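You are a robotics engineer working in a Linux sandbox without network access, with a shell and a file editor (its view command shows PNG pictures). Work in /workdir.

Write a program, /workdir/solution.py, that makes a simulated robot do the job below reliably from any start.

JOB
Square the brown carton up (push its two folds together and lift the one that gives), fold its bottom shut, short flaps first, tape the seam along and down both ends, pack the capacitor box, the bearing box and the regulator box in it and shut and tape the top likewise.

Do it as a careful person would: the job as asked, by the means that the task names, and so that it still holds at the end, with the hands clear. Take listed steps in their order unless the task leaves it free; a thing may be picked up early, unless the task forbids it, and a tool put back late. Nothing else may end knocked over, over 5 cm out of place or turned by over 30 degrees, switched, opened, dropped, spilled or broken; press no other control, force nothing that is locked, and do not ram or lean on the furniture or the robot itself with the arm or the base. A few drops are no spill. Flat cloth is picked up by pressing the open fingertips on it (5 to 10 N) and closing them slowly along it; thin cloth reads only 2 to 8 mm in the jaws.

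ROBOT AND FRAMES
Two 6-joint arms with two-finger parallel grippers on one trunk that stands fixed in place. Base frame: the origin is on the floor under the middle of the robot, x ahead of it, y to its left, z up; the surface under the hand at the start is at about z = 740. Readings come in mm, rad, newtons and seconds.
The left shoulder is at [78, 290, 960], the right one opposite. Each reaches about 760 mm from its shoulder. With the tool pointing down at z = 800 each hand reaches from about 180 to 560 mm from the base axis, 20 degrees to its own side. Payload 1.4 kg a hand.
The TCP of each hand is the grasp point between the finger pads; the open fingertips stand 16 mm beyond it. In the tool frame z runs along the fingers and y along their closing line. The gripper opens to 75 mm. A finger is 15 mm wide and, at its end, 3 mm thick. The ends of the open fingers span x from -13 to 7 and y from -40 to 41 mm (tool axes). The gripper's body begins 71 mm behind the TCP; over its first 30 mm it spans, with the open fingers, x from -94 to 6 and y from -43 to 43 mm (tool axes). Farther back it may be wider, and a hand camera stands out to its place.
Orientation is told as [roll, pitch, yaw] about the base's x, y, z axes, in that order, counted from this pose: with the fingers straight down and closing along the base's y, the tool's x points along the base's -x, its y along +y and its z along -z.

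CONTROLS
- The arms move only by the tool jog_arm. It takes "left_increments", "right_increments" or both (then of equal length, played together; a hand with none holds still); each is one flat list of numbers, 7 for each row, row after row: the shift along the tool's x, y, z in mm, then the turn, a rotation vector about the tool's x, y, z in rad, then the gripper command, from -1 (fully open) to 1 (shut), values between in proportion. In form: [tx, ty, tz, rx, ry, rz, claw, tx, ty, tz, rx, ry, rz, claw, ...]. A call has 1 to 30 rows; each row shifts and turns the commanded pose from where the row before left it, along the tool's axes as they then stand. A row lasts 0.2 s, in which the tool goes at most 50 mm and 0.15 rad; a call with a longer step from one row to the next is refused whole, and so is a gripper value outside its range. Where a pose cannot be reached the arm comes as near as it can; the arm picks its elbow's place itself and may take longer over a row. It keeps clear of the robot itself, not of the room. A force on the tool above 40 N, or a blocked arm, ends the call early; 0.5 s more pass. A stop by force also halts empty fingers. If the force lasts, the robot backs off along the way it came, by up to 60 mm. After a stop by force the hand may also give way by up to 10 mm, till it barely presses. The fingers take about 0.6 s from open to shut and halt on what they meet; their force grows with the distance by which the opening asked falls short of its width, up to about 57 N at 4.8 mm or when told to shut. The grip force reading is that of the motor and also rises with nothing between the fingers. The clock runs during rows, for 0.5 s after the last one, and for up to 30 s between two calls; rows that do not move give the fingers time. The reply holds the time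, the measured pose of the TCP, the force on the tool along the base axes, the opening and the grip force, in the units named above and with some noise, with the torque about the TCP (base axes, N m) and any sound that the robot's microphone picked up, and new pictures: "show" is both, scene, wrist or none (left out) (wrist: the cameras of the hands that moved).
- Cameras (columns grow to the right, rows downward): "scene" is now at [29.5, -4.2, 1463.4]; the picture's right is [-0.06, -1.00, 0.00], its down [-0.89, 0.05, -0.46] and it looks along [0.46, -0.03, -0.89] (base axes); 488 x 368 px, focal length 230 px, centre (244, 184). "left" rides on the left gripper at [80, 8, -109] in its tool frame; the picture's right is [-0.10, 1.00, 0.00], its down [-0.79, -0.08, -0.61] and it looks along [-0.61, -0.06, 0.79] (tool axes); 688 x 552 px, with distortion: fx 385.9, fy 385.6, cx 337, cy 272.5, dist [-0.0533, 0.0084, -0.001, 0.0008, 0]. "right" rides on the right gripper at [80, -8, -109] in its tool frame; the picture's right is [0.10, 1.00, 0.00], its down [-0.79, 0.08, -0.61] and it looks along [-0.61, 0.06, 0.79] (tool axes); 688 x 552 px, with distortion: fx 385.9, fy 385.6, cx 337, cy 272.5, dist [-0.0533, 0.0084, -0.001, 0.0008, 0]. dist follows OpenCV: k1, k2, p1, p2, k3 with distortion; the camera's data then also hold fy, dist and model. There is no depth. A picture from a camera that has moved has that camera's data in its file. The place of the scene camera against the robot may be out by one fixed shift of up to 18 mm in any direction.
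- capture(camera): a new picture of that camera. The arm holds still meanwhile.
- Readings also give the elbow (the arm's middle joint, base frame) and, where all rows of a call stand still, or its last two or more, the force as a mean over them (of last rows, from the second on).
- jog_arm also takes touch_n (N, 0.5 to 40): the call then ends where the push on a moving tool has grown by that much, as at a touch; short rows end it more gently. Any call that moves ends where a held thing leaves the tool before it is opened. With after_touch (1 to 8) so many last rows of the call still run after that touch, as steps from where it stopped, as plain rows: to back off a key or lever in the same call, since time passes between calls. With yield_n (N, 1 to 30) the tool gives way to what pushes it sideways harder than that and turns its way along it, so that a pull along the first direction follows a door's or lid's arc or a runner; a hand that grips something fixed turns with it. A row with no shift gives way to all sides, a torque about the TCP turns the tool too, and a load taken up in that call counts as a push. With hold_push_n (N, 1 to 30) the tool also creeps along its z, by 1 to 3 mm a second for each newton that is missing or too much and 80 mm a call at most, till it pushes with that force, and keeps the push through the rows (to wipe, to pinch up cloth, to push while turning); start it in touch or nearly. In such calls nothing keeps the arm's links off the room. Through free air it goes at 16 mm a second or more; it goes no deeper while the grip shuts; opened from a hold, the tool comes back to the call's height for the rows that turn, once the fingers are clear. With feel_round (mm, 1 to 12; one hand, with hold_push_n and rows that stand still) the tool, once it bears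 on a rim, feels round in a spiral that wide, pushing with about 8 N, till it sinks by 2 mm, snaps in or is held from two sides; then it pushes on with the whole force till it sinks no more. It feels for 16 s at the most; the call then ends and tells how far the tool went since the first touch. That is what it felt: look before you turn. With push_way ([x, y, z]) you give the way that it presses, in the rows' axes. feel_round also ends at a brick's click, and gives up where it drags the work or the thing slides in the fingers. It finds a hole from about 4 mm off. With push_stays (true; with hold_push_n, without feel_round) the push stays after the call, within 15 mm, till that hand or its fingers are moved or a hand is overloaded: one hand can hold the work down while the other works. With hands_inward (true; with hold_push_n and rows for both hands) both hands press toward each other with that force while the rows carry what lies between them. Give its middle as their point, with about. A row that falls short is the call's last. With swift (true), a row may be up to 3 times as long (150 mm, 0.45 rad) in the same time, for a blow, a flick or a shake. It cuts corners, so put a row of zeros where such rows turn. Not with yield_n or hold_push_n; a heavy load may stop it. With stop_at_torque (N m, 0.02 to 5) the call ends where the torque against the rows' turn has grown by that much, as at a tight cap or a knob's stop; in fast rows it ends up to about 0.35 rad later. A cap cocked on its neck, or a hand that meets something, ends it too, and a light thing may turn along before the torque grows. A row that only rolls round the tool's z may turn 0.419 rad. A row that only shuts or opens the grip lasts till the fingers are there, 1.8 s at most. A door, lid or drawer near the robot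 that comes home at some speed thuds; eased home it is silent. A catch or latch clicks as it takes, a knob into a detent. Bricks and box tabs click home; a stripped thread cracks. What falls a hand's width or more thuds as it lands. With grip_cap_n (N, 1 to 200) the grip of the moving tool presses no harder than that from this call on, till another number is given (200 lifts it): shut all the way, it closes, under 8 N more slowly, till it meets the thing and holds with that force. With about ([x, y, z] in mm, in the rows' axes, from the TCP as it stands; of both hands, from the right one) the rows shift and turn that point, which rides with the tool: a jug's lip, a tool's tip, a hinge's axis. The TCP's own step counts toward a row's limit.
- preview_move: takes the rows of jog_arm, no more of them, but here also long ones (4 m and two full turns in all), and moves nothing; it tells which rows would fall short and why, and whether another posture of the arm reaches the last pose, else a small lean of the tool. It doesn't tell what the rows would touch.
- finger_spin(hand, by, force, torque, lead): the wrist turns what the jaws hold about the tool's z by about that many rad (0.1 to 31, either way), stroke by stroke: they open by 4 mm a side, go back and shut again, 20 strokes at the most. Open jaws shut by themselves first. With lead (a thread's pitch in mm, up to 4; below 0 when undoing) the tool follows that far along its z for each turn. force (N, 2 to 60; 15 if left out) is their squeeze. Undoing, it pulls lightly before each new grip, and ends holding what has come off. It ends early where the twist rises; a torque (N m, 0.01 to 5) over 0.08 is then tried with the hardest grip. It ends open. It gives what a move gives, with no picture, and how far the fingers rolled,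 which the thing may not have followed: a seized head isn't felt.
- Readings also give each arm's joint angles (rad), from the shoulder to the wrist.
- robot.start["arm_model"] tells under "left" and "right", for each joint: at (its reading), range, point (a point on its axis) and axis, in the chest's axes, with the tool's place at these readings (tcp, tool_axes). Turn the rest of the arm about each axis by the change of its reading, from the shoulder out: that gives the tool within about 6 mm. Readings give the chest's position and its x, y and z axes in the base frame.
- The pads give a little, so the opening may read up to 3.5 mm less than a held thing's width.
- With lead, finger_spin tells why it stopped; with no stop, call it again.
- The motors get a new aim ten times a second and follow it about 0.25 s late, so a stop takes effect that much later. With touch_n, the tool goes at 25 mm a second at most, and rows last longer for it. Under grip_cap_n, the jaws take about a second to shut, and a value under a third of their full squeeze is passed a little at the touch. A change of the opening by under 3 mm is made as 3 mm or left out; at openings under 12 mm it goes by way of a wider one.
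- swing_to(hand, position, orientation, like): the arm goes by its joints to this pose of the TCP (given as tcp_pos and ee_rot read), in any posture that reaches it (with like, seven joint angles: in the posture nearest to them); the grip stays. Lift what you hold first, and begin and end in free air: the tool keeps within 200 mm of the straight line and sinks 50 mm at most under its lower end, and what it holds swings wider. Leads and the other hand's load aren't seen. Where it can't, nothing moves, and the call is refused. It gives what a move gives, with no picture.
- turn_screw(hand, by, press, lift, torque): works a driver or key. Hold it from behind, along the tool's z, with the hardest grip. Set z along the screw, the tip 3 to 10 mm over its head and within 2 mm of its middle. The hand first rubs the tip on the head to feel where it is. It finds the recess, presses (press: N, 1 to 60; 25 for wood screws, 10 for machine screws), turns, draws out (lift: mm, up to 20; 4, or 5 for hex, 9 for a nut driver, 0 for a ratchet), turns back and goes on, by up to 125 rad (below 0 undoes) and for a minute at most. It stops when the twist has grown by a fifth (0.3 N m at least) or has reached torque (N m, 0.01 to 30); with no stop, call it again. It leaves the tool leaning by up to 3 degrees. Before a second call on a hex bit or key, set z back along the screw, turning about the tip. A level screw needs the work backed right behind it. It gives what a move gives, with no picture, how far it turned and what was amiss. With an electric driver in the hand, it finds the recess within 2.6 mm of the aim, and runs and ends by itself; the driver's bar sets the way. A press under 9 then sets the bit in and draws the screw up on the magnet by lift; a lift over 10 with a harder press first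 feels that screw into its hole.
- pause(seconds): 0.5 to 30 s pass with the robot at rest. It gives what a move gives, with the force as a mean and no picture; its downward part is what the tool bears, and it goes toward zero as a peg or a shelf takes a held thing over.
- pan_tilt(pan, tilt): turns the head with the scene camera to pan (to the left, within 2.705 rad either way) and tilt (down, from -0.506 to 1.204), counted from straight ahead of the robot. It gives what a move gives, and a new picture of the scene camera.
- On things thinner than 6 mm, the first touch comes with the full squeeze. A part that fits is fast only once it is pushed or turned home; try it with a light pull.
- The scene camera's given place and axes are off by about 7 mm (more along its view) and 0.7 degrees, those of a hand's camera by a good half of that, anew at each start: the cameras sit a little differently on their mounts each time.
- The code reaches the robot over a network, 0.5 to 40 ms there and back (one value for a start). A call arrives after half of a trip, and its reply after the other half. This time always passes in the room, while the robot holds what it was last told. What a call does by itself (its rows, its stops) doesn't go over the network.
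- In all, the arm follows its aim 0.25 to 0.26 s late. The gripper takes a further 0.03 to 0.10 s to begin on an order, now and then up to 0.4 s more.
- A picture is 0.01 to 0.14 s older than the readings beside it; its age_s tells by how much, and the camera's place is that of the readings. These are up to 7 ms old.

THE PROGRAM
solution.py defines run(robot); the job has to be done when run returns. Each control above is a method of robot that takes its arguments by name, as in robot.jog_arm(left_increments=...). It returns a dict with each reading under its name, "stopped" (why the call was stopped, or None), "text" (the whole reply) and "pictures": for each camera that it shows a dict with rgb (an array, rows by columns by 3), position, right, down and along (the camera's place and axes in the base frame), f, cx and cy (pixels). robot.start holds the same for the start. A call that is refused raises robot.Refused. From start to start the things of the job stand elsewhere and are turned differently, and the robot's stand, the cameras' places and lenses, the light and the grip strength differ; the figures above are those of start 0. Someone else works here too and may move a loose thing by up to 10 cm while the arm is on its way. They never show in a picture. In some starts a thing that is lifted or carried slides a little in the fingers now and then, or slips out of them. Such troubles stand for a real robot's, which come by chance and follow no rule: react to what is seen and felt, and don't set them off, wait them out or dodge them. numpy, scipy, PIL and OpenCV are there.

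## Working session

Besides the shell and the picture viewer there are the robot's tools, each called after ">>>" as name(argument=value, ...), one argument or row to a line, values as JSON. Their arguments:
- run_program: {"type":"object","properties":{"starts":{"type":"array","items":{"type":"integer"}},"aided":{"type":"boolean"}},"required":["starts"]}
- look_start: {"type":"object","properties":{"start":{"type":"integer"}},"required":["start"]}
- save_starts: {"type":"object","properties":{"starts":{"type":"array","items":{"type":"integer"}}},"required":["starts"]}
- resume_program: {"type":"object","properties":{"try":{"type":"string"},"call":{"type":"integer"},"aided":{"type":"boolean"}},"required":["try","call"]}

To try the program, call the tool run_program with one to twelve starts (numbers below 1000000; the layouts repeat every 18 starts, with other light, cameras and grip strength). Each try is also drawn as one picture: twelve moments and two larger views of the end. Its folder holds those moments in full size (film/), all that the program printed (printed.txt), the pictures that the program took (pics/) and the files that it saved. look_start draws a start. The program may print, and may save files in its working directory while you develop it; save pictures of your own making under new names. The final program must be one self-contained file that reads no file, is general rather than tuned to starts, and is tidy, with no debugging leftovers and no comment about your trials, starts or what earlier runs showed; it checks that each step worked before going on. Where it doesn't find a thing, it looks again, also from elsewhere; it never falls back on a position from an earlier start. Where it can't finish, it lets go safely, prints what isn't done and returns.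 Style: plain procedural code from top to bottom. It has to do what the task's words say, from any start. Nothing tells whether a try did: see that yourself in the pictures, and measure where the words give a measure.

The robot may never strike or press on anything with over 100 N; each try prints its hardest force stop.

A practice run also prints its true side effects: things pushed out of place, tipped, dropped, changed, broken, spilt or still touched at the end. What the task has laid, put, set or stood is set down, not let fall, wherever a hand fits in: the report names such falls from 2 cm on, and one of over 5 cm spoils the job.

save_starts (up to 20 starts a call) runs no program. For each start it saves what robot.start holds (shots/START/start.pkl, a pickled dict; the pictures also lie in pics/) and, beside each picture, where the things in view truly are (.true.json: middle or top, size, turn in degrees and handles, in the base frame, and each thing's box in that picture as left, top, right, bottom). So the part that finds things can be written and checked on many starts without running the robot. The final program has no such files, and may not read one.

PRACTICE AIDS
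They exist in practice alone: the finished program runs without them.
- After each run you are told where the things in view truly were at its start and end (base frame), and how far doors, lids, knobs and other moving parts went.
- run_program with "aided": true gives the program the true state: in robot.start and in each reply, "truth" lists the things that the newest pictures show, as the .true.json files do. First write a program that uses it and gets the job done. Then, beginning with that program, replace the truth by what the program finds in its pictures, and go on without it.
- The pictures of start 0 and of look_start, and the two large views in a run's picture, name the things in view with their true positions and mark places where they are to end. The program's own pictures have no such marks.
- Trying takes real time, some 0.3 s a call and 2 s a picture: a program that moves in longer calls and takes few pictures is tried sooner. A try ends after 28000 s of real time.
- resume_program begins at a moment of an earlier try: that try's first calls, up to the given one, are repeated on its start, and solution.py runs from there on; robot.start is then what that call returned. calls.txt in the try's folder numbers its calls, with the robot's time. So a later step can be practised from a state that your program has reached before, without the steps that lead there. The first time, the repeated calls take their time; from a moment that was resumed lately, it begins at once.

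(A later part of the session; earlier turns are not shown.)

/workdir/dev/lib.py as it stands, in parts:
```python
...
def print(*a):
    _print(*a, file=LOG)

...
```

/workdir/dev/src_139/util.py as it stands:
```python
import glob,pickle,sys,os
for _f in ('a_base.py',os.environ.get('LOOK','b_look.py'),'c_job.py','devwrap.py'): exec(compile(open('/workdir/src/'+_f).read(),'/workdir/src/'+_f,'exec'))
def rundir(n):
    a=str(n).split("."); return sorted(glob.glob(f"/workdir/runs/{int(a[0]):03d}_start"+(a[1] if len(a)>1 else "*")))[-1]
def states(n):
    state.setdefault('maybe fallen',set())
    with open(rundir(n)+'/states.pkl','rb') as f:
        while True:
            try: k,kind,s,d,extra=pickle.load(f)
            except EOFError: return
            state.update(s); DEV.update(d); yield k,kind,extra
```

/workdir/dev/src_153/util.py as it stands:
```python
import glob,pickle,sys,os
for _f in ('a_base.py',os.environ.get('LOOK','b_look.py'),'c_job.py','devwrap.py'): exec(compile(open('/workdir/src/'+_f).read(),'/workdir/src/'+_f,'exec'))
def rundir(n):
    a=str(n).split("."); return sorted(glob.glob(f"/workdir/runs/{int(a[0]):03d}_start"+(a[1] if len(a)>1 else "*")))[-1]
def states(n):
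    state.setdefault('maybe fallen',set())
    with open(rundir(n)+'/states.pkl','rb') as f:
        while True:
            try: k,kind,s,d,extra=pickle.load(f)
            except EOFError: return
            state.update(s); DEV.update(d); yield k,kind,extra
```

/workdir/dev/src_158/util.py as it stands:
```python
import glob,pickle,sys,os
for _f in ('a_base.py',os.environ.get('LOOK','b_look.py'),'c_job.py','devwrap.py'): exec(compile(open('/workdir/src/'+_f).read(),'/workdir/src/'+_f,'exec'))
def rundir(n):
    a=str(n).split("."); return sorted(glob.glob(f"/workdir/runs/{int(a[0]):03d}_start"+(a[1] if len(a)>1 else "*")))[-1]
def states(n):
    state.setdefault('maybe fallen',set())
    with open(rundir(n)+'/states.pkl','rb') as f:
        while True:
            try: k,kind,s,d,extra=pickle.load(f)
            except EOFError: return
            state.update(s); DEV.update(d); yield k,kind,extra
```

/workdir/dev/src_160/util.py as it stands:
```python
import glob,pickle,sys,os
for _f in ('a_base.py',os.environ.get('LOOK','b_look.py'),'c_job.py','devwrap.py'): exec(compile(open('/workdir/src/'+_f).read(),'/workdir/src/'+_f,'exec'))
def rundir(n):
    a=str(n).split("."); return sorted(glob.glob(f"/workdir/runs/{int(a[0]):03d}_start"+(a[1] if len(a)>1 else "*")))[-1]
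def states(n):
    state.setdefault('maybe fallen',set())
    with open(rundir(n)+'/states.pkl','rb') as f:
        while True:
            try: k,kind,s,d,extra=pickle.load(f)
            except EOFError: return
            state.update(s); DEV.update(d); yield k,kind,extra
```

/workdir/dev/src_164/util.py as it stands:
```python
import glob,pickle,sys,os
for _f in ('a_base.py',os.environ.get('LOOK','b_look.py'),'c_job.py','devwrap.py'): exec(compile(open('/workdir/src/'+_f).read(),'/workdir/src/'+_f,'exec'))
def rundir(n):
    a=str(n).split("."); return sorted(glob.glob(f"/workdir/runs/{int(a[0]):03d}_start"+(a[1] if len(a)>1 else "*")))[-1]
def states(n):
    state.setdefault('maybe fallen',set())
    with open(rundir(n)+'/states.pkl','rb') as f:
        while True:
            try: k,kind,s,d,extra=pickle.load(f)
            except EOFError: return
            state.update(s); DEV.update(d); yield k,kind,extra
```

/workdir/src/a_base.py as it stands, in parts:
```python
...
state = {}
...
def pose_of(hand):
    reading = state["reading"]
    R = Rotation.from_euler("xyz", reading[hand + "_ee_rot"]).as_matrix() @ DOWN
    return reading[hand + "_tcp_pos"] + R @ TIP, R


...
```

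>>> run_program(
  starts=[304,142,124,298,206,301,302,300],
  aided=true,
)

```text
start 304: the program ran to its end; ended at 115 s after 75 calls; force stops 0; side effects: none; picture: runs/176_start304/film.png
truly, at the start (base frame, mm): brown carton middle [375.0, -67.0, 742.0], turned -87.0 degrees; capacitor box middle [365.0, 196.0, 758.0], turned -130.0 degrees; brown carton inside top [330.0, -69.0, 818.0], turned -87.0 degrees; bearing box middle [471.0, 190.0, 754.0], turned 100.0 degrees; regulator box middle [423.0, 92.0, 762.0], turned 172.0 degrees; brown carton left bottom flap middle [288.0, -36.0, 748.0], turned to 0.0 degrees (shut 90.0, open 0.0); brown carton front bottom flap middle [286.0, -72.0, 742.0], turned to 0.0 degrees (shut 90.0, open 0.0); brown carton left wall middle [373.0, -32.0, 748.0], turned to 2.0 degrees (shut 90.0, open 0.0); brown carton back bottom flap middle [293.0, -221.0, 751.0], turned to 0.0 degrees (shut 90.0, open 0.0); brown carton back wall middle [382.0, -217.0, 751.0], turned to 178.0 degrees (shut 90.0, open 0.0); brown carton left top flap middle [458.0, -28.0, 748.0], turned to 0.0 degrees (shut 90.0, open 0.0); brown carton front top flap middle [463.0, -63.0, 742.0], turned to 0.0 degrees (shut 90.0, open 0.0); brown carton back top flap middle [471.0, -213.0, 751.0], turned to 0.0 degrees (shut 90.0, open 0.0); red tape gun middle [374.0, -470.0, 769.0], turned 10.0 degrees; carton leaflet middle [748.0, -53.0, 873.0], turned -87.0 degrees
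truly, at the end (base frame, mm): brown carton middle [291.0, -99.0, 866.0], turned -93.0 degrees; capacitor box middle [286.0, 279.0, 758.0], turned 178.0 degrees; brown carton inside top [367.0, -103.0, 911.0], turned -93.0 degrees; bearing box middle [284.0, 396.0, 754.0], turned 177.0 degrees; regulator box middle [387.0, 323.0, 762.0], turned 178.0 degrees; red tape gun middle [374.0, -470.0, 769.0], turned 10.0 degrees; brown carton right bottom flap middle [356.0, -239.0, 951.0], turned to -0.0 degrees (shut 90.0, open 0.0); brown carton right wall middle [356.0, -239.0, 866.0], turned to 70.7 degrees (shut 90.0, open 0.0); brown carton left bottom flap middle [368.0, -16.0, 951.0], turned to 0.0 degrees (shut 90.0, open 0.0); brown carton back bottom flap middle [432.0, -156.0, 955.0], turned to 1.3 degrees (shut 90.0, open 0.0); brown carton front bottom flap middle [291.0, -99.0, 955.0], turned to 1.2 degrees (shut 90.0, open 0.0); brown carton left wall middle [368.0, -16.0, 866.0], turned to 70.7 degrees (shut 90.0, open 0.0)
truly, parts that move: brown carton left bottom flap turns from 90 (shut) to 0 (open) degrees: 0 at the start, 0 to 0 on the way, 0 at the end; brown carton front bottom flap turns from 90 (shut) to 0 (open) degrees: 0 at the start, 0 to 1.3 on the way, 1.2 at the end; brown carton left wall turns from 90 (shut) to 0 (open) degrees: 2 at the start, 2 to 135 on the way, 70.7 at the end; brown carton back bottom flap turns from 90 (shut) to 0 (open) degrees: 0 at the start, -4.9 to 5.5 on the way, 1.3 at the end; brown carton back wall turns from 90 (shut) to 0 (open) degrees: 178 at the start, 45 to 178 on the way, 109.3 at the end; brown carton left top flap turns from 90 (shut) to 0 (open) degrees: 0 at the start, 0 to 3.6 on the way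, 1.1 at the end; brown carton front top flap turns from 90 (shut) to 0 (open) degrees: 0 at the start, 0 to 1.9 on the way, 0.7 at the end; brown carton back top flap turns from 90 (shut) to 0 (open) degrees: 0 at the start, -1 to 0 on the way, -0.7 at the end

start 142: the program ran to its end; ended at 112 s after 74 calls; force stops 0; side effects: none; picture: runs/176_start142/film.png
truly, at the start (base frame, mm): brown carton middle [375.0, -67.0, 742.0], turned -87.0 degrees; capacitor box middle [365.0, 196.0, 758.0], turned -130.0 degrees; brown carton inside top [330.0, -69.0, 818.0], turned -87.0 degrees; bearing box middle [471.0, 190.0, 754.0], turned 100.0 degrees; regulator box middle [423.0, 92.0, 762.0], turned 172.0 degrees; brown carton front bottom flap middle [286.0, -72.0, 742.0], turned to 0.0 degrees (shut 90.0, open 0.0); brown carton left bottom flap middle [288.0, -36.0, 748.0], turned to 0.0 degrees (shut 90.0, open 0.0); brown carton left wall middle [373.0, -32.0, 748.0], turned to 2.0 degrees (shut 90.0, open 0.0); brown carton back bottom flap middle [293.0, -221.0, 751.0], turned to 0.0 degrees (shut 90.0, open 0.0); brown carton back wall middle [382.0, -217.0, 751.0], turned to 178.0 degrees (shut 90.0, open 0.0); brown carton left top flap middle [458.0, -28.0, 748.0], turned to 0.0 degrees (shut 90.0, open 0.0); brown carton front top flap middle [463.0, -63.0, 742.0], turned to 0.0 degrees (shut 90.0, open 0.0); brown carton back top flap middle [471.0, -213.0, 751.0], turned to 0.0 degrees (shut 90.0, open 0.0); red tape gun middle [374.0, -470.0, 769.0], turned 10.0 degrees; carton leaflet middle [748.0, -53.0, 873.0], turned -87.0 degrees
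truly, at the end (base frame, mm): brown carton middle [294.0, -96.0, 866.0], turned -96.0 degrees; capacitor box middle [288.0, 279.0, 758.0], turned 178.0 degrees; brown carton inside top [370.0, -103.0, 911.0], turned -96.0 degrees; bearing box middle [286.0, 397.0, 754.0], turned 177.0 degrees; regulator box middle [389.0, 325.0, 762.0], turned 178.0 degrees; red tape gun middle [374.0, -470.0, 769.0], turned 10.0 degrees; brown carton right bottom flap middle [351.0, -240.0, 951.0], turned to -0.0 degrees (shut 90.0, open 0.0); brown carton right wall middle [352.0, -240.0, 866.0], turned to 69.6 degrees (shut 90.0, open 0.0); brown carton left bottom flap middle [374.0, -18.0, 951.0], turned to 0.0 degrees (shut 90.0, open 0.0); brown carton back bottom flap middle [431.0, -162.0, 955.0], turned to 1.2 degrees (shut 90.0, open 0.0); brown carton front bottom flap middle [294.0, -96.0, 955.0], turned to 1.2 degrees (shut 90.0, open 0.0); brown carton left wall middle [374.0, -18.0, 866.0], turned to 69.6 degrees (shut 90.0, open 0.0)
truly, parts that move: brown carton front bottom flap turns from 90 (shut) to 0 (open) degrees: 0 at the start, 0 to 1.3 on the way, 1.2 at the end; brown carton left bottom flap turns from 90 (shut) to 0 (open) degrees: 0 at the start, 0 to 0 on the way, 0 at the end; brown carton left wall turns from 90 (shut) to 0 (open) degrees: 2 at the start, 2 to 135 on the way, 69.6 at the end; brown carton back bottom flap turns from 90 (shut) to 0 (open) degrees: 0 at the start, -5.9 to 5.2 on the way, 1.2 at the end; brown carton back wall turns from 90 (shut) to 0 (open) degrees: 178 at the start, 45 to 178 on the way, 110.4 at the end; brown carton left top flap turns from 90 (shut) to 0 (open) degrees: 0 at the start, 0 to 4.6 on the way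, 1 at the end; brown carton front top flap turns from 90 (shut) to 0 (open) degrees: 0 at the start, 0 to 1.4 on the way, 0.3 at the end; brown carton back top flap turns from 90 (shut) to 0 (open) degrees: 0 at the start, -1.6 to 0 on the way, -1 at the end

start 124: the program ran to its end; ended at 175 s after 129 calls; force stops 1, the hardest at 40 N; side effects: none; picture: runs/176_start124/film.png
truly, at the start (base frame, mm): brown carton middle [375.0, -67.0, 742.0], turned -87.0 degrees; capacitor box middle [365.0, 196.0, 758.0], turned -130.0 degrees; brown carton inside top [330.0, -69.0, 818.0], turned -87.0 degrees; bearing box middle [471.0, 190.0, 754.0], turned 100.0 degrees; regulator box middle [423.0, 92.0, 762.0], turned 172.0 degrees; brown carton front bottom flap middle [286.0, -72.0, 742.0], turned to 0.0 degrees (shut 90.0, open 0.0); brown carton left bottom flap middle [288.0, -36.0, 748.0], turned to 0.0 degrees (shut 90.0, open 0.0); brown carton left wall middle [373.0, -32.0, 748.0], turned to 2.0 degrees (shut 90.0, open 0.0); brown carton back bottom flap middle [293.0, -221.0, 751.0], turned to 0.0 degrees (shut 90.0, open 0.0); brown carton back wall middle [382.0, -217.0, 751.0], turned to 178.0 degrees (shut 90.0, open 0.0); brown carton front top flap middle [463.0, -63.0, 742.0], turned to 0.0 degrees (shut 90.0, open 0.0); brown carton left top flap middle [458.0, -28.0, 748.0], turned to 0.0 degrees (shut 90.0, open 0.0); brown carton back top flap middle [471.0, -213.0, 751.0], turned to 0.0 degrees (shut 90.0, open 0.0); red tape gun middle [374.0, -470.0, 769.0], turned 10.0 degrees
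truly, at the end (base frame, mm): brown carton middle [289.0, -112.0, 866.0], turned -86.0 degrees; capacitor box middle [283.0, 279.0, 758.0], turned 178.0 degrees; brown carton inside top [366.0, -107.0, 911.0], turned -86.0 degrees; bearing box middle [285.0, 383.0, 754.0], turned 177.0 degrees; regulator box middle [384.0, 334.0, 762.0], turned 178.0 degrees; red tape gun middle [374.0, -470.0, 769.0], turned 10.0 degrees; brown carton right bottom flap middle [369.0, -245.0, 951.0], turned to -0.0 degrees (shut 90.0, open 0.0); brown carton right wall middle [370.0, -245.0, 866.0], turned to 69.3 degrees (shut 90.0, open 0.0); brown carton right top flap middle [370.0, -244.0, 782.0], turned to 1.2 degrees (shut 90.0, open 0.0); brown carton left bottom flap middle [356.0, -22.0, 951.0], turned to 0.0 degrees (shut 90.0, open 0.0); brown carton front bottom flap middle [290.0, -112.0, 955.0], turned to 1.2 degrees (shut 90.0, open 0.0); brown carton back bottom flap middle [435.0, -155.0, 955.0], turned to 1.3 degrees (shut 90.0, open 0.0); brown carton left wall middle [356.0, -22.0, 866.0], turned to 69.3 degrees (shut 90.0, open 0.0)
truly, parts that move: brown carton front bottom flap turns from 90 (shut) to 0 (open) degrees: 0 at the start, 0 to 1.3 on the way, 1.2 at the end; brown carton left bottom flap turns from 90 (shut) to 0 (open) degrees: 0 at the start, 0 to 0 on the way, 0 at the end; brown carton left wall turns from 90 (shut) to 0 (open) degrees: 2 at the start, 2 to 135 on the way, 69.3 at the end; brown carton back bottom flap turns from 90 (shut) to 0 (open) degrees: 0 at the start, -3.9 to 5.1 on the way, 1.3 at the end; brown carton back wall turns from 90 (shut) to 0 (open) degrees: 178 at the start, 45 to 178 on the way, 110.7 at the end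; brown carton front top flap turns from 90 (shut) to 0 (open) degrees: 0 at the start, 0 to 2.4 on the way, 1 at the end; brown carton left top flap turns from 90 (shut) to 0 (open) degrees: 0 at the start, 0 to 4.5 on the way, 1.1 at the end; brown carton back top flap turns from 90 (shut) to 0 (open) degrees: 0 at the start, -1.6 to 0 on the way, -1.1 at the end

start 298: the program ran to its end; ended at 118 s after 75 calls; force stops 0; side effects: none; picture: runs/176_start298/film.png
truly, at the start (base frame, mm): brown carton middle [290.0, -125.0, 742.0], turned -90.0 degrees; capacitor box middle [424.0, 26.0, 758.0], turned -12.0 degrees; brown carton inside top [245.0, -125.0, 818.0], turned -90.0 degrees; bearing box middle [283.0, 155.0, 754.0], turned -90.0 degrees; regulator box middle [427.0, 170.0, 762.0], turned -36.0 degrees; brown carton left wall middle [290.0, -90.0, 748.0], turned to 2.0 degrees (shut 90.0, open 0.0); brown carton back wall middle [290.0, -275.0, 751.0], turned to 178.0 degrees (shut 90.0, open 0.0); brown carton front bottom flap middle [201.0, -125.0, 742.0], turned to 0.0 degrees (shut 90.0, open 0.0); brown carton left bottom flap middle [205.0, -90.0, 748.0], turned to 0.0 degrees (shut 90.0, open 0.0); brown carton back bottom flap middle [201.0, -275.0, 751.0], turned to 0.0 degrees (shut 90.0, open 0.0); brown carton front top flap middle [379.0, -125.0, 742.0], turned to 0.0 degrees (shut 90.0, open 0.0); brown carton left top flap middle [375.0, -90.0, 748.0], turned to 0.0 degrees (shut 90.0, open 0.0); brown carton back top flap middle [379.0, -275.0, 751.0], turned to 0.0 degrees (shut 90.0, open 0.0); carton leaflet middle [669.0, -200.0, 873.0], turned -90.0 degrees
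truly, at the end (base frame, mm): brown carton middle [285.0, -113.0, 866.0], turned -88.0 degrees; capacitor box middle [387.0, 325.0, 758.0], turned -5.0 degrees; brown carton inside top [361.0, -111.0, 911.0], turned -88.0 degrees; bearing box middle [282.0, 394.0, 754.0], turned -4.0 degrees; regulator box middle [285.0, 284.0, 762.0], turned -4.0 degrees; red tape gun middle [304.0, -566.0, 769.0], turned 10.0 degrees; brown carton right bottom flap middle [361.0, -247.0, 951.0], turned to -0.0 degrees (shut 90.0, open 0.0); brown carton right wall middle [361.0, -247.0, 866.0], turned to 70.8 degrees (shut 90.0, open 0.0); brown carton right top flap middle [361.0, -247.0, 782.0], turned to -0.0 degrees (shut 90.0, open 0.0); brown carton left bottom flap middle [355.0, -24.0, 951.0], turned to 0.0 degrees (shut 90.0, open 0.0); brown carton front bottom flap middle [285.0, -113.0, 955.0], turned to 1.2 degrees (shut 90.0, open 0.0); brown carton back bottom flap middle [431.0, -158.0, 955.0], turned to 0.8 degrees (shut 90.0, open 0.0); brown carton left wall middle [355.0, -24.0, 866.0], turned to 70.8 degrees (shut 90.0, open 0.0)
truly, parts that move: brown carton left wall turns from 90 (shut) to 0 (open) degrees: 2 at the start, 2 to 135 on the way, 70.8 at the end; brown carton back wall turns from 90 (shut) to 0 (open) degrees: 178 at the start, 45 to 178 on the way, 109.2 at the end; brown carton front bottom flap turns from 90 (shut) to 0 (open) degrees: 0 at the start, 0 to 1.3 on the way, 1.2 at the end; brown carton left bottom flap turns from 90 (shut) to 0 (open) degrees: 0 at the start, 0 to 0 on the way, 0 at the end; brown carton back bottom flap turns from 90 (shut) to 0 (open) degrees: 0 at the start, -4.2 to 7.6 on the way, 0.8 at the end;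 brown carton front top flap turns from 90 (shut) to 0 (open) degrees: 0 at the start, 0 to 1.5 on the way, 0.5 at the end; brown carton left top flap turns from 90 (shut) to 0 (open) degrees: 0 at the start, 0 to 3.5 on the way, 1.1 at the end; brown carton back top flap turns from 90 (shut) to 0 (open) degrees: 0 at the start, -0.8 to 4.2 on the way, 0.8 at the end

start 206: the program ran to its end; ended at 124 s after 75 calls; force stops 0; side effects: none; picture: runs/176_start206/film.png
truly, at the start (base frame, mm): brown carton middle [539.0, -193.0, 742.0], turned -103.0 degrees; capacitor box middle [351.0, -29.0, 758.0], turned 142.0 degrees; brown carton inside top [496.0, -183.0, 818.0], turned -103.0 degrees; bearing box middle [372.0, 69.0, 754.0], turned 58.0 degrees; regulator box middle [543.0, 102.0, 762.0], turned -100.0 degrees; brown carton front bottom flap middle [453.0, -173.0, 742.0], turned to 0.0 degrees (shut 90.0, open 0.0); brown carton left bottom flap middle [464.0, -140.0, 748.0], turned to 0.0 degrees (shut 90.0, open 0.0); brown carton back bottom flap middle [418.0, -319.0, 751.0], turned to 0.0 degrees (shut 90.0, open 0.0); brown carton right bottom flap middle [414.0, -354.0, 744.0], turned to -0.0 degrees (shut 90.0, open 0.0); brown carton left wall middle [547.0, -159.0, 748.0], turned to 2.0 degrees (shut 90.0, open 0.0); brown carton back wall middle [505.0, -339.0, 751.0], turned to 178.0 degrees (shut 90.0, open 0.0); brown carton left top flap middle [630.0, -179.0, 748.0], turned to 0.0 degrees (shut 90.0, open 0.0); brown carton front top flap middle [626.0, -214.0, 742.0], turned to 0.0 degrees (shut 90.0, open 0.0); brown carton back top flap middle [591.0, -360.0, 751.0], turned to 0.0 degrees (shut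 90.0, open 0.0)
truly, at the end (base frame, mm): brown carton middle [285.0, -99.0, 866.0], turned -92.0 degrees; capacitor box middle [506.0, 295.0, 758.0], turned 179.0 degrees; brown carton inside top [362.0, -102.0, 911.0], turned -92.0 degrees; bearing box middle [433.0, 281.0, 754.0], turned 177.0 degrees; regulator box middle [322.0, 284.0, 762.0], turned 179.0 degrees; brown carton right bottom flap middle [353.0, -235.0, 951.0], turned to -0.2 degrees (shut 90.0, open 0.0); brown carton right wall middle [353.0, -235.0, 866.0], turned to 73.4 degrees (shut 90.0, open 0.0); brown carton left bottom flap middle [363.0, -12.0, 951.0], turned to -0.0 degrees (shut 90.0, open 0.0); brown carton left wall middle [363.0, -12.0, 866.0], turned to 73.4 degrees (shut 90.0, open 0.0); brown carton front bottom flap middle [286.0, -99.0, 955.0], turned to 1.3 degrees (shut 90.0, open 0.0); red tape gun middle [541.0, -646.0, 769.0], turned 31.0 degrees; brown carton back bottom flap middle [430.0, -148.0, 955.0], turned to 0.7 degrees (shut 90.0, open 0.0)
truly, parts that move: brown carton front bottom flap turns from 90 (shut) to 0 (open) degrees: 0 at the start, 0 to 2.4 on the way, 1.3 at the end; brown carton left bottom flap turns from 90 (shut) to 0 (open) degrees: 0 at the start, 0 to 0 on the way, -0 at the end; brown carton back bottom flap turns from 90 (shut) to 0 (open) degrees: 0 at the start, -2.7 to 8.2 on the way, 0.7 at the end; brown carton right bottom flap turns from 90 (shut) to 0 (open) degrees: -0 at the start, -0.2 to 0.1 on the way, -0.2 at the end; brown carton left wall turns from 90 (shut) to 0 (open) degrees: 2 at the start, 2 to 135 on the way, 73.4 at the end; brown carton back wall turns from 90 (shut) to 0 (open) degrees: 178 at the start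, 45 to 178 on the way, 106.6 at the end; brown carton left top flap turns from 90 (shut) to 0 (open) degrees: 0 at the start, 0 to 3.2 on the way, 1.1 at the end; brown carton front top flap turns from 90 (shut) to 0 (open) degrees: 0 at the start, 0 to 0 on the way, 0 at the end

start 301: the program ran to its end; ended at 119 s after 75 calls; force stops 0; side effects: none; picture: runs/176_start301/film.png
truly, at the start (base frame, mm): brown carton middle [468.0, -87.0, 742.0], turned -102.0 degrees; capacitor box middle [257.0, 167.0, 758.0], turned -68.0 degrees; brown carton inside top [425.0, -78.0, 818.0], turned -102.0 degrees; bearing box middle [605.0, 115.0, 754.0], turned -73.0 degrees; regulator box middle [409.0, 190.0, 762.0], turned 120.0 degrees; brown carton back bottom flap middle [350.0, -215.0, 751.0], turned to 0.0 degrees (shut 90.0, open 0.0); brown carton front bottom flap middle [381.0, -69.0, 742.0], turned to 0.0 degrees (shut 90.0, open 0.0); brown carton left bottom flap middle [392.0, -35.0, 748.0], turned to 0.0 degrees (shut 90.0, open 0.0); brown carton back wall middle [437.0, -234.0, 751.0], turned to 178.0 degrees (shut 90.0, open 0.0); brown carton left wall middle [475.0, -53.0, 748.0], turned to 2.0 degrees (shut 90.0, open 0.0); brown carton back top flap middle [524.0, -252.0, 751.0], turned to 0.0 degrees (shut 90.0, open 0.0); brown carton front top flap middle [555.0, -106.0, 742.0], turned to 0.0 degrees (shut 90.0, open 0.0); brown carton left top flap middle [559.0, -70.0, 748.0], turned to 0.0 degrees (shut 90.0, open 0.0)
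truly, at the end (base frame, mm): brown carton middle [292.0, -108.0, 866.0], turned -91.0 degrees; capacitor box middle [288.0, 386.0, 758.0], turned -2.0 degrees; brown carton inside top [369.0, -110.0, 911.0], turned -91.0 degrees; bearing box middle [381.0, 317.0, 754.0], turned -4.0 degrees; regulator box middle [286.0, 281.0, 762.0], turned 178.0 degrees; brown carton right bottom flap middle [362.0, -246.0, 951.0], turned to -0.0 degrees (shut 90.0, open 0.0); red tape gun middle [404.0, -566.0, 769.0], turned 10.0 degrees; brown carton right wall middle [362.0, -246.0, 866.0], turned to 71.2 degrees (shut 90.0, open 0.0); brown carton left bottom flap middle [368.0, -22.0, 951.0], turned to -0.0 degrees (shut 90.0, open 0.0); brown carton front bottom flap middle [292.0, -108.0, 955.0], turned to 0.1 degrees (shut 90.0, open 0.0); brown carton back bottom flap middle [436.0, -159.0, 955.0], turned to 1.5 degrees (shut 90.0, open 0.0); brown carton left wall middle [368.0, -22.0, 866.0], turned to 71.2 degrees (shut 90.0, open 0.0); brown carton back wall middle [437.0, -159.0, 866.0], turned to 108.8 degrees (shut 90.0, open 0.0)
truly, parts that move: brown carton back bottom flap turns from 90 (shut) to 0 (open) degrees: 0 at the start, -5.6 to 2.5 on the way, 1.5 at the end; brown carton front bottom flap turns from 90 (shut) to 0 (open) degrees: 0 at the start, 0 to 0.1 on the way, 0.1 at the end; brown carton left bottom flap turns from 90 (shut) to 0 (open) degrees: 0 at the start, 0 to 0 on the way, -0 at the end; brown carton back wall turns from 90 (shut) to 0 (open) degrees: 178 at the start, 45 to 178 on the way, 108.8 at the end; brown carton left wall turns from 90 (shut) to 0 (open) degrees: 2 at the start, 2 to 135 on the way, 71.2 at the end; brown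 carton back top flap turns from 90 (shut) to 0 (open) degrees: 0 at the start, 0 to 0 on the way, 0 at the end; brown carton front top flap turns from 90 (shut) to 0 (open) degrees: 0 at the start, 0 to 0 on the way, 0 at the end; brown carton left top flap turns from 90 (shut) to 0 (open) degrees: 0 at the start, 0 to 0 on the way, 0 at the end

start 302: the program ran to its end; ended at 132 s after 79 calls; force stops 0; side effects: none; picture: runs/176_start302/film.png
truly, at the start (base frame, mm): brown carton middle [417.0, -188.0, 742.0], turned -61.0 degrees; capacitor box middle [414.0, 105.0, 758.0], turned -90.0 degrees; brown carton inside top [378.0, -210.0, 818.0], turned -61.0 degrees; bearing box middle [513.0, 166.0, 754.0], turned 126.0 degrees; regulator box middle [618.0, -21.0, 762.0], turned -139.0 degrees; brown carton left bottom flap middle [325.0, -199.0, 748.0], turned to 0.0 degrees (shut 90.0, open 0.0); brown carton front bottom flap middle [339.0, -231.0, 742.0], turned to 0.0 degrees (shut 90.0, open 0.0); brown carton left wall middle [400.0, -158.0, 748.0], turned to 2.0 degrees (shut 90.0, open 0.0); brown carton back bottom flap middle [412.0, -362.0, 751.0], turned to 0.0 degrees (shut 90.0, open 0.0); brown carton back wall middle [489.0, -319.0, 751.0], turned to 178.0 degrees (shut 90.0, open 0.0); brown carton left top flap middle [474.0, -116.0, 748.0], turned to 0.0 degrees (shut 90.0, open 0.0); brown carton front top flap middle [495.0, -145.0, 742.0], turned to 0.0 degrees (shut 90.0, open 0.0); brown carton back top flap middle [567.0, -276.0, 751.0], turned to 0.0 degrees (shut 90.0, open 0.0)
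truly, at the end (base frame, mm): brown carton middle [290.0, -103.0, 866.0], turned -90.0 degrees; capacitor box middle [392.0, 350.0, 758.0], turned -4.0 degrees; brown carton inside top [367.0, -103.0, 911.0], turned -90.0 degrees; bearing box middle [313.0, 283.0, 754.0], turned 176.0 degrees; regulator box middle [476.0, 278.0, 762.0], turned -61.0 degrees; brown carton right bottom flap middle [362.0, -239.0, 951.0], turned to -0.0 degrees (shut 90.0, open 0.0); brown carton right wall middle [362.0, -239.0, 866.0], turned to 71.6 degrees (shut 90.0, open 0.0); red tape gun middle [466.0, -621.0, 769.0], turned 2.0 degrees; brown carton left bottom flap middle [364.0, -15.0, 951.0], turned to -0.0 degrees (shut 90.0, open 0.0); brown carton front bottom flap middle [290.0, -103.0, 955.0], turned to 0.1 degrees (shut 90.0, open 0.0); brown carton back bottom flap middle [435.0, -150.0, 955.0], turned to 0.9 degrees (shut 90.0, open 0.0); brown carton left wall middle [364.0, -15.0, 866.0], turned to 71.6 degrees (shut 90.0, open 0.0)
truly, parts that move: brown carton left bottom flap turns from 90 (shut) to 0 (open) degrees: 0 at the start, 0 to 0 on the way, -0 at the end; brown carton front bottom flap turns from 90 (shut) to 0 (open) degrees: 0 at the start, 0 to 0.1 on the way, 0.1 at the end; brown carton left wall turns from 90 (shut) to 0 (open) degrees: 2 at the start, 2 to 135 on the way, 71.6 at the end; brown carton back bottom flap turns from 90 (shut) to 0 (open) degrees: 0 at the start, -5.3 to 5.2 on the way, 0.9 at the end; brown carton back wall turns from 90 (shut) to 0 (open) degrees: 178 at the start, 45 to 178 on the way, 108.4 at the end; brown carton left top flap turns from 90 (shut) to 0 (open) degrees: 0 at the start, 0 to 3.2 on the way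, 1.3 at the end; brown carton front top flap turns from 90 (shut) to 0 (open) degrees: 0 at the start, 0 to 1.4 on the way, 0.5 at the end; brown carton back top flap turns from 90 (shut) to 0 (open) degrees: 0 at the start, -0.6 to 0.1 on the way, 0.1 at the end

start 300: the program ran to its end; ended at 128 s after 79 calls; force stops 0; side effects: none; picture: runs/176_start300/film.png
truly, at the start (base frame, mm): brown carton middle [437.0, -228.0, 742.0], turned -83.0 degrees; capacitor box middle [405.0, -35.0, 758.0], turned -55.0 degrees; brown carton inside top [393.0, -233.0, 818.0], turned -83.0 degrees; bearing box middle [550.0, -30.0, 754.0], turned -40.0 degrees; regulator box middle [605.0, 68.0, 762.0], turned -153.0 degrees; brown carton back bottom flap middle [367.0, -387.0, 751.0], turned to 0.0 degrees (shut 90.0, open 0.0); brown carton front bottom flap middle [349.0, -239.0, 742.0], turned to 0.0 degrees (shut 90.0, open 0.0); brown carton back wall middle [455.0, -377.0, 751.0], turned to 178.0 degrees (shut 90.0, open 0.0); brown carton left bottom flap middle [349.0, -203.0, 748.0], turned to 0.0 degrees (shut 90.0, open 0.0); brown carton left wall middle [433.0, -193.0, 748.0], turned to 2.0 degrees (shut 90.0, open 0.0); brown carton back top flap middle [543.0, -366.0, 751.0], turned to 0.0 degrees (shut 90.0, open 0.0); brown carton front top flap middle [525.0, -217.0, 742.0], turned to 0.0 degrees (shut 90.0, open 0.0); brown carton left top flap middle [517.0, -183.0, 748.0], turned to 0.0 degrees (shut 90.0, open 0.0); red tape gun middle [496.0, -626.0, 769.0], turned 8.0 degrees
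truly, at the end (base frame, mm): brown carton middle [288.0, -98.0, 866.0], turned -94.0 degrees; capacitor box middle [502.0, 301.0, 758.0], turned -4.0 degrees; brown carton inside top [364.0, -104.0, 911.0], turned -94.0 degrees; bearing box middle [418.0, 282.0, 754.0], turned -2.0 degrees; regulator box middle [314.0, 285.0, 762.0], turned 178.0 degrees; brown carton right bottom flap middle [349.0, -241.0, 951.0], turned to 0.0 degrees (shut 90.0, open 0.0); brown carton right wall middle [349.0, -241.0, 866.0], turned to 70.1 degrees (shut 90.0, open 0.0); red tape gun middle [496.0, -626.0, 769.0], turned 8.0 degrees; brown carton back bottom flap middle [428.0, -160.0, 955.0], turned to 1.0 degrees (shut 90.0, open 0.0); brown carton left bottom flap middle [367.0, -18.0, 951.0], turned to 0.0 degrees (shut 90.0, open 0.0); brown carton front bottom flap middle [288.0, -99.0, 955.0], turned to 0.3 degrees (shut 90.0, open 0.0); brown carton back wall middle [428.0, -160.0, 866.0], turned to 109.9 degrees (shut 90.0, open 0.0); brown carton left wall middle [367.0, -18.0, 866.0], turned to 70.1 degrees (shut 90.0, open 0.0)
truly, parts that move: brown carton back bottom flap turns from 90 (shut) to 0 (open) degrees: 0 at the start, -5.4 to 3.8 on the way, 1 at the end; brown carton front bottom flap turns from 90 (shut) to 0 (open) degrees: 0 at the start, 0 to 0.3 on the way, 0.3 at the end; brown carton back wall turns from 90 (shut) to 0 (open) degrees: 178 at the start, 47.8 to 178 on the way, 109.9 at the end; brown carton left bottom flap turns from 90 (shut) to 0 (open) degrees: 0 at the start, 0 to 0 on the way, 0 at the end; brown carton left wall turns from 90 (shut) to 0 (open) degrees: 2 at the start, 2 to 132.2 on the way, 70.1 at the end; brown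 carton back top flap turns from 90 (shut) to 0 (open) degrees: 0 at the start, -0.5 to 0 on the way, -0.5 at the end; brown carton front top flap turns from 90 (shut) to 0 (open) degrees: 0 at the start, 0 to 1.6 on the way, 0.7 at the end; brown carton left top flap turns from 90 (shut) to 0 (open) degrees: 0 at the start, 0 to 3.3 on the way, 1.2 at the end
```

```bash
cd /workdir; python3 dev/drift.py 176; grep -H "== stand the carton bottom" runs/176_start*/log.txt | sed 's/.*runs.//; s/.log.txt//; s/== stand the carton bottom up//'; grep -H '!!' runs/176_start*/log.txt | cut -c1-200; echo; cut -c1-200 runs/176_start124/log.txt | sed -n '8,80p'
```

```text
8
s.tip   [-6.8 -2.9  3.9 14.  15.3] sd 7.0 corr with e.tip 0.66
s.yaw   [-4.1 -2.8  0.3  2.2  3.9] sd 2.3 corr with e.tip 0.32
s.read  [-1.5 -0.6  1.2  1.8  2.5] sd 1.2 corr with e.tip 0.43
s.rx    [435.7 436.7 441.5 449.1 449.8] sd 4.8 corr with e.tip -0.48
g.tip   [-9.  -6.8  7.6 15.9 18. ] sd 9.1 corr with e.tip 0.87
g.left  [-14.1 -11.8   1.7   7.1   9.3] sd 7.8 corr with e.tip 0.75
g.yaw   [-2.  -1.3 -0.4  0.8  1.3] sd 1.0 corr with e.tip -0.09
g.read  [-0.2 -0.2  1.5  1.7  1.8] sd 0.8 corr with e.tip 0.30
g.rx    [436.  437.8 443.3 448.2 449.3] sd 4.2 corr with e.tip -0.56
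g.lx    [426.  428.7 436.8 445.2 445.5] sd 6.6 corr with e.tip -0.58
e.tip   [-8.8  1.5 17.9 31.8 32.7] sd 12.9 corr with e.tip 1.00
e.left  [-9.6 -2.8 10.7 22.8 24.3] sd 10.9 corr with e.tip 0.99
e.yaw   [-6.9 -5.  -2.9 -0.6  0.8] sd 2.2 corr with e.tip -0.60
e.rx    [427.5 430.  436.2 442.1 443.2] sd 5.2 corr with e.tip -0.67
e.lx    [430.  430.6 438.9 445.7 450.1] sd 6.7 corr with e.tip -0.30
e.w     [132.2 134.2 135.  135.  135. ] sd 0.9 corr with e.tip -0.11
[('176.124', 33), ('176.142', 31), ('176.300', 19), ('176.304', 18), ('176.298', 18), ('176.206', 7)]
176_start124:  111  t=141 real=118 | w=72  [397. -80. 815.] yaw -94
176_start142:  63  t=92 real=81 | w=72  [406. -77. 815.] yaw -96
176_start206:  64  t=102 real=93 | w=76  [440. -84. 817.] yaw -94
176_start298:  64  t=97 real=89 | w=76  [420. -82. 816.] yaw -91
176_start300:  68  t=107 real=94 | w=70  [424. -98. 814.] yaw -92
176_start301:  64  t=97 real=87 | w=73  [450. -77. 815.] yaw -91
176_start302:  68  t=110 real=97 | w=75  [433. -85. 816.] yaw -89
176_start304:  64  t=93 real=85 | w=75  [415. -75. 816.] yaw -94
runs/176_start124/log.txt:  23 !! what was held slipped out of the fingers 0.0 0.0 | w=2  [ 378. -142.  746.] yaw -87
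runs/176_start124/log.txt:  50 !! the bearing box is not between the fingers 64.8 74.9 | w=2  [ 378. -142.  746.] yaw -87
runs/176_start124/log.txt:  79 !! a move was stopped (stopped in row 11 (left hand): the force on the tool passed its limit at 40 N (the readings are from after the stop); the commanded pose is now th

  41 held capacitor box [ 1. -1.  0.]
  50 again [ 24. -15.   0.] | w=2  [ 378. -142.  746.] yaw -87
  50 !! the bearing box is not between the fingers 64.8 74.9 | w=2  [ 378. -142.  746.] yaw -87
  65 again [ 4. -3.  0.] | w=2  [ 378. -142.  746.] yaw -87
  66 held bearing box [-9. -2.  0.]
  76 again [ 3. -2.  0.] | w=2  [ 378. -142.  746.] yaw -87
  77 held regulator box [0. 0. 1.]
  ## 79 ['stopped in row 11 (left hand): the force on the tool passed its limit at 40 N (the readings are from after the stop); the commanded pose is now the measured one']
  79 !! a move was stopped (stopped in row 11 (left hand): the force on the tool passed its limit at 40 N (the readings are from after the stop); the commanded pose is now the measured one) 50.2 74.9 
  94 == square the carton up t=105 real=84 | w=2  [ 378. -142.  747.] yaw -87
  111 == stand the carton bottom up t=141 real=118 | w=72  [397. -80. 815.] yaw -94
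  125 tipped | w=70 bb=5 [ 362. -134.  869.] yaw -86
  129 == fold the short flaps of the bottom t=175 real=144 | w=69  [ 363. -134.  866.] yaw -86
```

```bash
cd /workdir/src; ./tr 176.124 74-86 l | cut -c1-150; sed -n '76,82p' ../runs/176_start124/calls.txt | cut -c1-900; cat util.py | cut -c1-260; ls ../runs/176_start124/pics | tr '\n' ' '
```

```text
  74 l [425.  94. 764.] rel [-158.   58.   24.] F [ 2. -1. -1.] g 74.9 | w=2  [ 378. -142.  746.] yaw -87
  75 l [425.  95. 765.] rel [-159.   59.   25.] F [-3.  1. -0.] g 74.9 | w=2  [ 378. -142.  746.] yaw -87
  77 l [428.  95. 767.] rel [-159.   61.   27.] F [-3.  1.  0.] g 49.4 | w=2  [ 378. -142.  746.] yaw -87
  78 l [426.  96. 839.] rel [-161.   59.   99.] F [ 2. -1. -2.] g 49.4 | w=2  [ 378. -142.  746.] yaw -87
  79 l [390. 332. 779.] rel [-398.   34.   39.] F [-1.  0.  0.] g 50.2 | w=2  [ 378. -142.  746.] yaw -87
  80 l [390. 332. 779.] rel [-398.   34.   39.] F [-1.  1. -0.] g 49.2 | w=2  [ 378. -142.  746.] yaw -87
  81 l [390. 332. 779.] rel [-398.   34.   39.] F [-1.  0. -0.] g 49.2 | w=2  [ 378. -142.  746.] yaw -87
  82 l [390. 332. 779.] rel [-398.   34.   39.] F [-1.  0.  0.] g 49.2 | w=2  [ 378. -142.  746.] yaw -87
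  83 l [390. 332. 779.] rel [-398.   34.   39.] F [-1. -1. -1.] g 49.2 | w=2  [ 378. -142.  746.] yaw -87
  84 l [390. 332. 779.] rel [-398.   34.   39.] F [ 0. -0.  1.] g 49.2 | w=2  [ 378. -142.  746.] yaw -87
  86 l [388. 332. 824.] rel [-398.   32.   84.] F [-0.  0. -3.] g 49.2 | w=2  [ 378. -142.  746.] yaw -87
76 85.8 s capture
77 88.4 s jog_arm
78 89.4 s jog_arm
79 92.3 s jog_arm
80 93.0 s jog_arm
81 93.8 s jog_arm
82 94.7 s jog_arm
import glob,pickle,sys,os
for _f in ('a_base.py',os.environ.get('LOOK','b_look.py'),'c_job.py','devwrap.py'): exec(compile(open('/workdir/src/'+_f).read(),'/workdir/src/'+_f,'exec'))
def rundir(n):
    a=str(n).split("."); return sorted(glob.glob(f"/workdir/runs/{int(a[0]):03d}_start"+(a[1] if len(a)>1 else "*")))[-1]
def states(n):
    state.setdefault('maybe fallen',set())
    with open(rundir(n)+'/states.pkl','rb') as f:
        while True:
            try: k,kind,s,d,extra=pickle.load(f)
            except EOFError: return
            state.update(s); DEV.update(d); yield k,kind,extra
000_left.json 000_left.png 000_right.json 000_right.png 000_scene.json 000_scene.png 002_scene.json 002_scene.png 003_scene.json 003_scene.png 005_scene.json 005_scene.png 007_scene.json 007_scene.png 009_scene.json 009_scene.png 010_left.json 010_left.png 011_right.json 011_right.png 012_scene.json 012_scene.png 013_scene.json 013_scene.png 014_scene.json 014_scene.png 015_scene.json 015_scene.png 017_left.json 017_left.png 020_left.json 020_left.png 038_scene.json 038_scene.png 040_left.json 040_left.png 043_left.json 043_left.png 052_left.json 052_left.png 056_left.json 056_left.png 067_scene.json 067_scene.png 069_left.json 069_left.png 073_left.json 073_left.png 081_left.json 081_left.png 086_left.json 086_left.png 105_scene.json 105_scene.png 107_scene.json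 107_scene.png 108_scene.json 108_scene.png 111_scene.json 111_scene.png 127_scene.json 127_scene.png 128_scene.json 128_scene.png 129_scene.json 129_scene.png 131_scene.json 131_scene.png 136_scene.json 136_scene.png 138_scene.json 138_scene.png 147_scene.json 147_scene.png 
```

```bash
cd /workdir/src; sed -n 1,96p c_job.py
```

```text
# ---------------------------------------------------------------- the small boxes

def carton_walls():
    """Place, direction and size of each wall of the standing carton, as high as its flaps rise."""
    carton, (along, across) = state["carton"], carton_axes()
    height = rim_height() - TABLE + FLAP * np.cos(rad(min(carton["flaps"].values())))
    return [(carton["at"] + side * offset / 2, carton["yaw"], (*size, height)) for side in (1, -1)
            for offset, size in ((LENGTH * along, (BOARD, WIDTH)), (WIDTH * across, (LENGTH, BOARD)))
            if carton["stance"] != "lying"]


def on_end(size):
    return size[2] > 2 * size[1]


def box_grasp(name, like=None):
    """Pose and span of a grasp within reach and clear of other things: upright, or aslant to lay a box flat."""
    place, yaw, size = state["boxes"][name]
    tilts = {tilt: abs(tilt) for tilt in range(-40, 31, 10)} | ({-50: -100} if on_end(size) else {})
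    obstacles = [AROUND_TRUNK] + carton_walls() + [box for other, box in state["boxes"].items() if other != name]
    choices = []
    for quarter, tilt, twist in itertools.product(range(4), tilts, (0, -12, 12)):
        span = size[1 - quarter % 2]
        along = turn((yaw + quarter * np.pi / 2 + rad(twist)) * Z) @ X
        R = axes(blend(-Z, along, -tilt), along)
        pose = place + max(12, size[2] - 18) * Z - (5 + tilt / 5) * along, R
        if span < 55 and reachable("left", pose, 0.13):
            spheres = hand_spheres("left", pose, span + 25)
            room = min([clearance(spheres, *obstacle) for obstacle in obstacles] + [12])
            cost = tilts[tilt] + 2 * abs(twist) + 1.5 * span - 5 * room + abs(solve_arm("left", pose)[0][5])
            choices.append((cost + (0 if like is None else 90 * np.linalg.norm(turn_between(like, R))), pose, span))
    return min(choices, key=lambda choice: choice[0])[1:] if choices else None


def above(hand, pose, height):
    return leaned_into_reach(hand, shifted(pose, height * Z))


def at_carton(place, distance):
    return state["carton"]["stance"] != "lying" and np.linalg.norm((place - state["carton"]["at"])[:2]) < distance


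def clear_above(hand, pose, height):
    """The pose raised by a height, or over the flaps where it is in or next to the standing carton."""
    return above(hand, pose, max(height, TABLE + 230 - pose[0][2]) if at_carton(pose[0], 200) else height)


def draw_nearer(hand, top, way, force):
    """Drags a thing that no grasp reaches along a way, with the fingertips on its top."""
    out = unit(outward(hand, top))
    pose = leaned_into_reach(hand, (top + 5 * out, axes(-Z, -out)), -force * Z)
    move({hand: route(hand, above(hand, pose, 50))}, opening=15)
    move({hand: [loaded(hand, pose, -force * Z), loaded(hand, shifted(pose, way), force * (0.4 * unit(way) - Z)),
                 shifted(pose, way + 60 * Z)]}, step=15)
    step_aside(hand)


def take_box(name):
    """Picks a box up with the left hand and notes the grasp in the box's own frame."""
    for _ in range(3):
        if not box_grasp(name):
            place, _, size = state["boxes"][name]
            draw_nearer("left", place + size * Z, -90 * unit(outward("left", place)), 3)
            locate_boxes()
    grasp, expected = box_grasp(name), state["boxes"][name][0]
    require(grasp, f"the {name} cannot be reached")
    move({"left": route("left", clear_above("left", grasp[0], 100)) + [above("left", grasp[0], 55)]}, opening=75)
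    seen = box_in(look("left"), name)
    if not seen:
        move({"left": [clear_above("left", shifted(grasp[0], shift * Y), 150) for shift in (0, 60)]})
        seen = box_in(look("left"), name)
    require(seen and np.linalg.norm(seen[0] - expected) < 30, f"the {name} was moved")
    state["boxes"][name] = seen

    # What the camera tells holds only while the wrist stays turned as it is.
    pose, span = box_grasp(name, grasp[0][1]) or grasp
    spare = 12 if at_carton(pose[0], 90) else 25
    move({"left": route("left", above("left", pose, 45)) + [pose]}, step=25, opening=span + spare)
    settle("left", pose, 4)
    shift = (box_in(look("left"), name) or seen)[0] - seen[0]
    note("again", shift.round())
    require(np.linalg.norm(shift) < 20 and pose_of("left")[0][2] < pose[0][2] + 9,
            f"the {name} is not between the fingers")
    state["maybe fallen"].add(name)
    take_hold("left", name, span, BOX_GRIP, leeway=14)
    note("held", name)
    place, yaw, size = state["boxes"].pop(name)
    tip, R = turn(-yaw * Z) @ (pose_of("left")[0] - place), turn(-yaw * Z) @ pose[1]
    if R[2, 0] > np.sin(rad(45)):
        laying = axes(blend(-Z, X, -40), X)
        size, tip, R = BOXES[name], laying @ R.T @ (tip - size * Z / 2) + BOXES[name] * Z / 2, laying
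    state["box in hand"] = name, size, tip, R
    move({"left": [clear_above("left", pose_of("left"), 80)]})
```

```bash
cd /workdir; python3 dev/sh2.py 176.124 69-86 2 600; python3 - <<'EOF'
exec(open('/workdir/src/util.py').read())
for k,kind,extra in states('176.124'):
    if k in (78,79):
        print(k,kind,[ (a,(np.array(b).reshape(-1,7).round(2) if 'increm' in a else b)) for a,b in (extra.items() if isinstance(extra,dict) else [])] or extra)
        print(state['aim']['left'][0], pose_of('left')[0]); print(state['reading']['text'][:600])
        for t in state['reading'].get('truth',[]):
            if 'box' in t['name']: print(t)
EOF
grep -n "def move" -A42 src/a_base.py
```

```text
4
78 jog_arm {}
[427.   95.3 763.6] [425.6  96.  839.1]
time: 89.4
left_tcp_pos: [425.7, 96.0, 855.1]
left_ee_rot: [0.002, 0.007, -0.107]
left_ft_force: [1.9, -0.9, -2.5]
left_ft_torque: [-0.01, -0.05, 0.0]
left_finger_gap: 49.4
left_finger_force: 7.7
left_joint angles: [0.471, 0.82, 0.0, 1.168, 1.161, 1.571, 0.365]
left_elbow: [249.9, 203.0, 1140.0]
right_tcp_pos: [215.1, -521.9, 1017.7]
right_ee_rot: [0.002, -0.305, -0.958]
right_ft_force: [1.1, 0.6, 1.0]
right_ft_torque: [0.04, 0.01, -0.01]
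right_finger_gap: 74.9
right_finger_force: 0.1
right_joint angles: [-0.962, -0.11, 0.0, 1.772, 1.175, 1.569, -0.003]
right_elbow: [55.1, -293.0, 1221.9]
left
{'name': 'capacitor box', 'centre': [283.0, 279.0, 758.0], 'size': [75.0, 36.0, 36.0], 'yaw': 178.0, 'tilt': 0, 'foot_top_z': [740.0, 776.0]}
{'name': 'bearing box', 'centre': [285.0, 383.0, 754.0], 'size': [50.0, 40.0, 28.0], 'yaw': 177.0, 'tilt': 0, 'foot_top_z': [740.0, 768.0]}
{'name': 'regulator box', 'centre': [421.0, 93.0, 834.0], 'size': [70.0, 50.0, 45.0], 'yaw': 172.0, 'tilt': 1, 'foot_top_z': [811.0, 857.0]}
79 jog_arm {}
[428.1  94.9 846.5] [389.6 332.  779.4]
time: 92.3
left_tcp_pos: [389.4, 331.9, 795.4]
left_ee_rot: [0.009, -0.012, 0.003]
left_ft_force: [-1.1, 0.2, 0.4]
left_ft_torque: [0.01, 0.03, -0.01]
left_finger_gap: 50.2
left_finger_force: 0.1
left_joint angles: [-0.084, 0.583, 0.0, 1.84, 0.709, 1.578, -0.08]
left_elbow: [225.0, 314.0, 1181.1]
right_tcp_pos: [215.3, -521.7, 1017.8]
right_ee_rot: [0.0, -0.305, -0.958]
right_ft_force: [0.2, -0.2, 0.5]
right_ft_torque: [-0.01, 0.0, -0.01]
right_finger_gap: 74.9
right_finger_force: 0.0
right_joint angles: [-0.96, -0.11, 0.0, 1.772, 1.175, 1.569, -0.002]
right_elbow: [55.1, -293.0, 1221.9]
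left 
{'name': 'capacitor box', 'centre': [283.0, 279.0, 758.0], 'size': [75.0, 36.0, 36.0], 'yaw': 178.0, 'tilt': 0, 'foot_top_z': [740.0, 776.0]}
{'name': 'bearing box', 'centre': [285.0, 383.0, 754.0], 'size': [50.0, 40.0, 28.0], 'yaw': 177.0, 'tilt': 0, 'foot_top_z': [740.0, 768.0]}
{'name': 'regulator box', 'centre': [387.0, 334.0, 762.0], 'size': [70.0, 50.0, 45.0], 'yaw': 178.0, 'tilt': 0, 'foot_top_z': [740.0, 785.0]}
247:def move(paths, step=45.0, spin=0.145, opening=None, **options):
248-    """Takes each named hand through its list of poses. Returns what was heard on the way."""
249-    if opening is not None:
250-        state["opening"].update(dict.fromkeys(paths, opening))
251-        state["holding"] -= set(paths)
252-    rows = cut_into_rows(paths, step, spin)
253-    heard = ""
254-    while any(rows.values()):
255-        reply = ask("jog_arm", **{hand + "_increments": increments(hand, rows[hand][:30]) for hand in rows}, **options)
256-        heard += " ".join(line for line in reply["text"].split("\n") if "heard" in line)
257-        stopped, short = reply["stopped"], "out of reach" in reply["text"]
258-        done = int(re.search(r"row (\d+)", stopped or reply["text"])[1]) if stopped or short else 30
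259-        for hand in rows:
260-            state["aim"][hand] = pose_of(hand) if stopped else rows[hand][:done][-1]
261-        state["astray"].update(SIDE if stopped or short else ())
262-        require(not short or "short by 0.0 mm" in reply["text"], "a move fell short")
263-        require(not stopped or "left the tool" in stopped, f"a move was stopped ({stopped})")
264-        lost = {hand for hand in state["holding"] if gap_of(hand) < 1}
265-        state["holding"] -= lost
266-        require(lost.isdisjoint(rows), "what was held slipped out of the fingers")
267-        rows = cut_into_rows({hand: poses[done - bool(stopped):] for hand, poses in rows.items()}, step, spin)
268-    return heard
269-
270-
271-def restore_aim(hand):
272-    """A move that falls short leaves the robot's commanded pose off the program's aim; this sets it there again."""
273-    if hand in state["astray"]:
274-        tip, R = state["aim"][hand]
275-        ask("swing_to", hand=hand, position=(tip - R @ TIP).tolist(),
276-            orientation=Rotation.from_matrix(R @ DOWN).as_euler("xyz").tolist())
277-        state["astray"].remove(hand)
278-
279-
280-def route(hand, *goals):
281-    """Poses through free air from the present aim by way of the goals, with all joints turning evenly."""
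282-    path, q = [], solve_arm(hand, state["aim"][hand])[0]
283-    for goal in goals:
284-        end = solve_arm(hand, within_ranges(hand, goal))[0]
285-        probe = [arm_chain(hand, angles)[-1] for angles in np.linspace(q, end, 9)]
286-        count = 1 + int(8 * max(max(np.linalg.norm(b[0] - a[0]) / 43, np.linalg.norm(turn_between(a[1], b[1])) / 0.139)
287-                                for a, b in zip(probe, probe[1:])))
288-        path += [arm_chain(hand, angles)[-1] for angles in np.linspace(q, end, count + 1)[1:]]
289-        q = end
```

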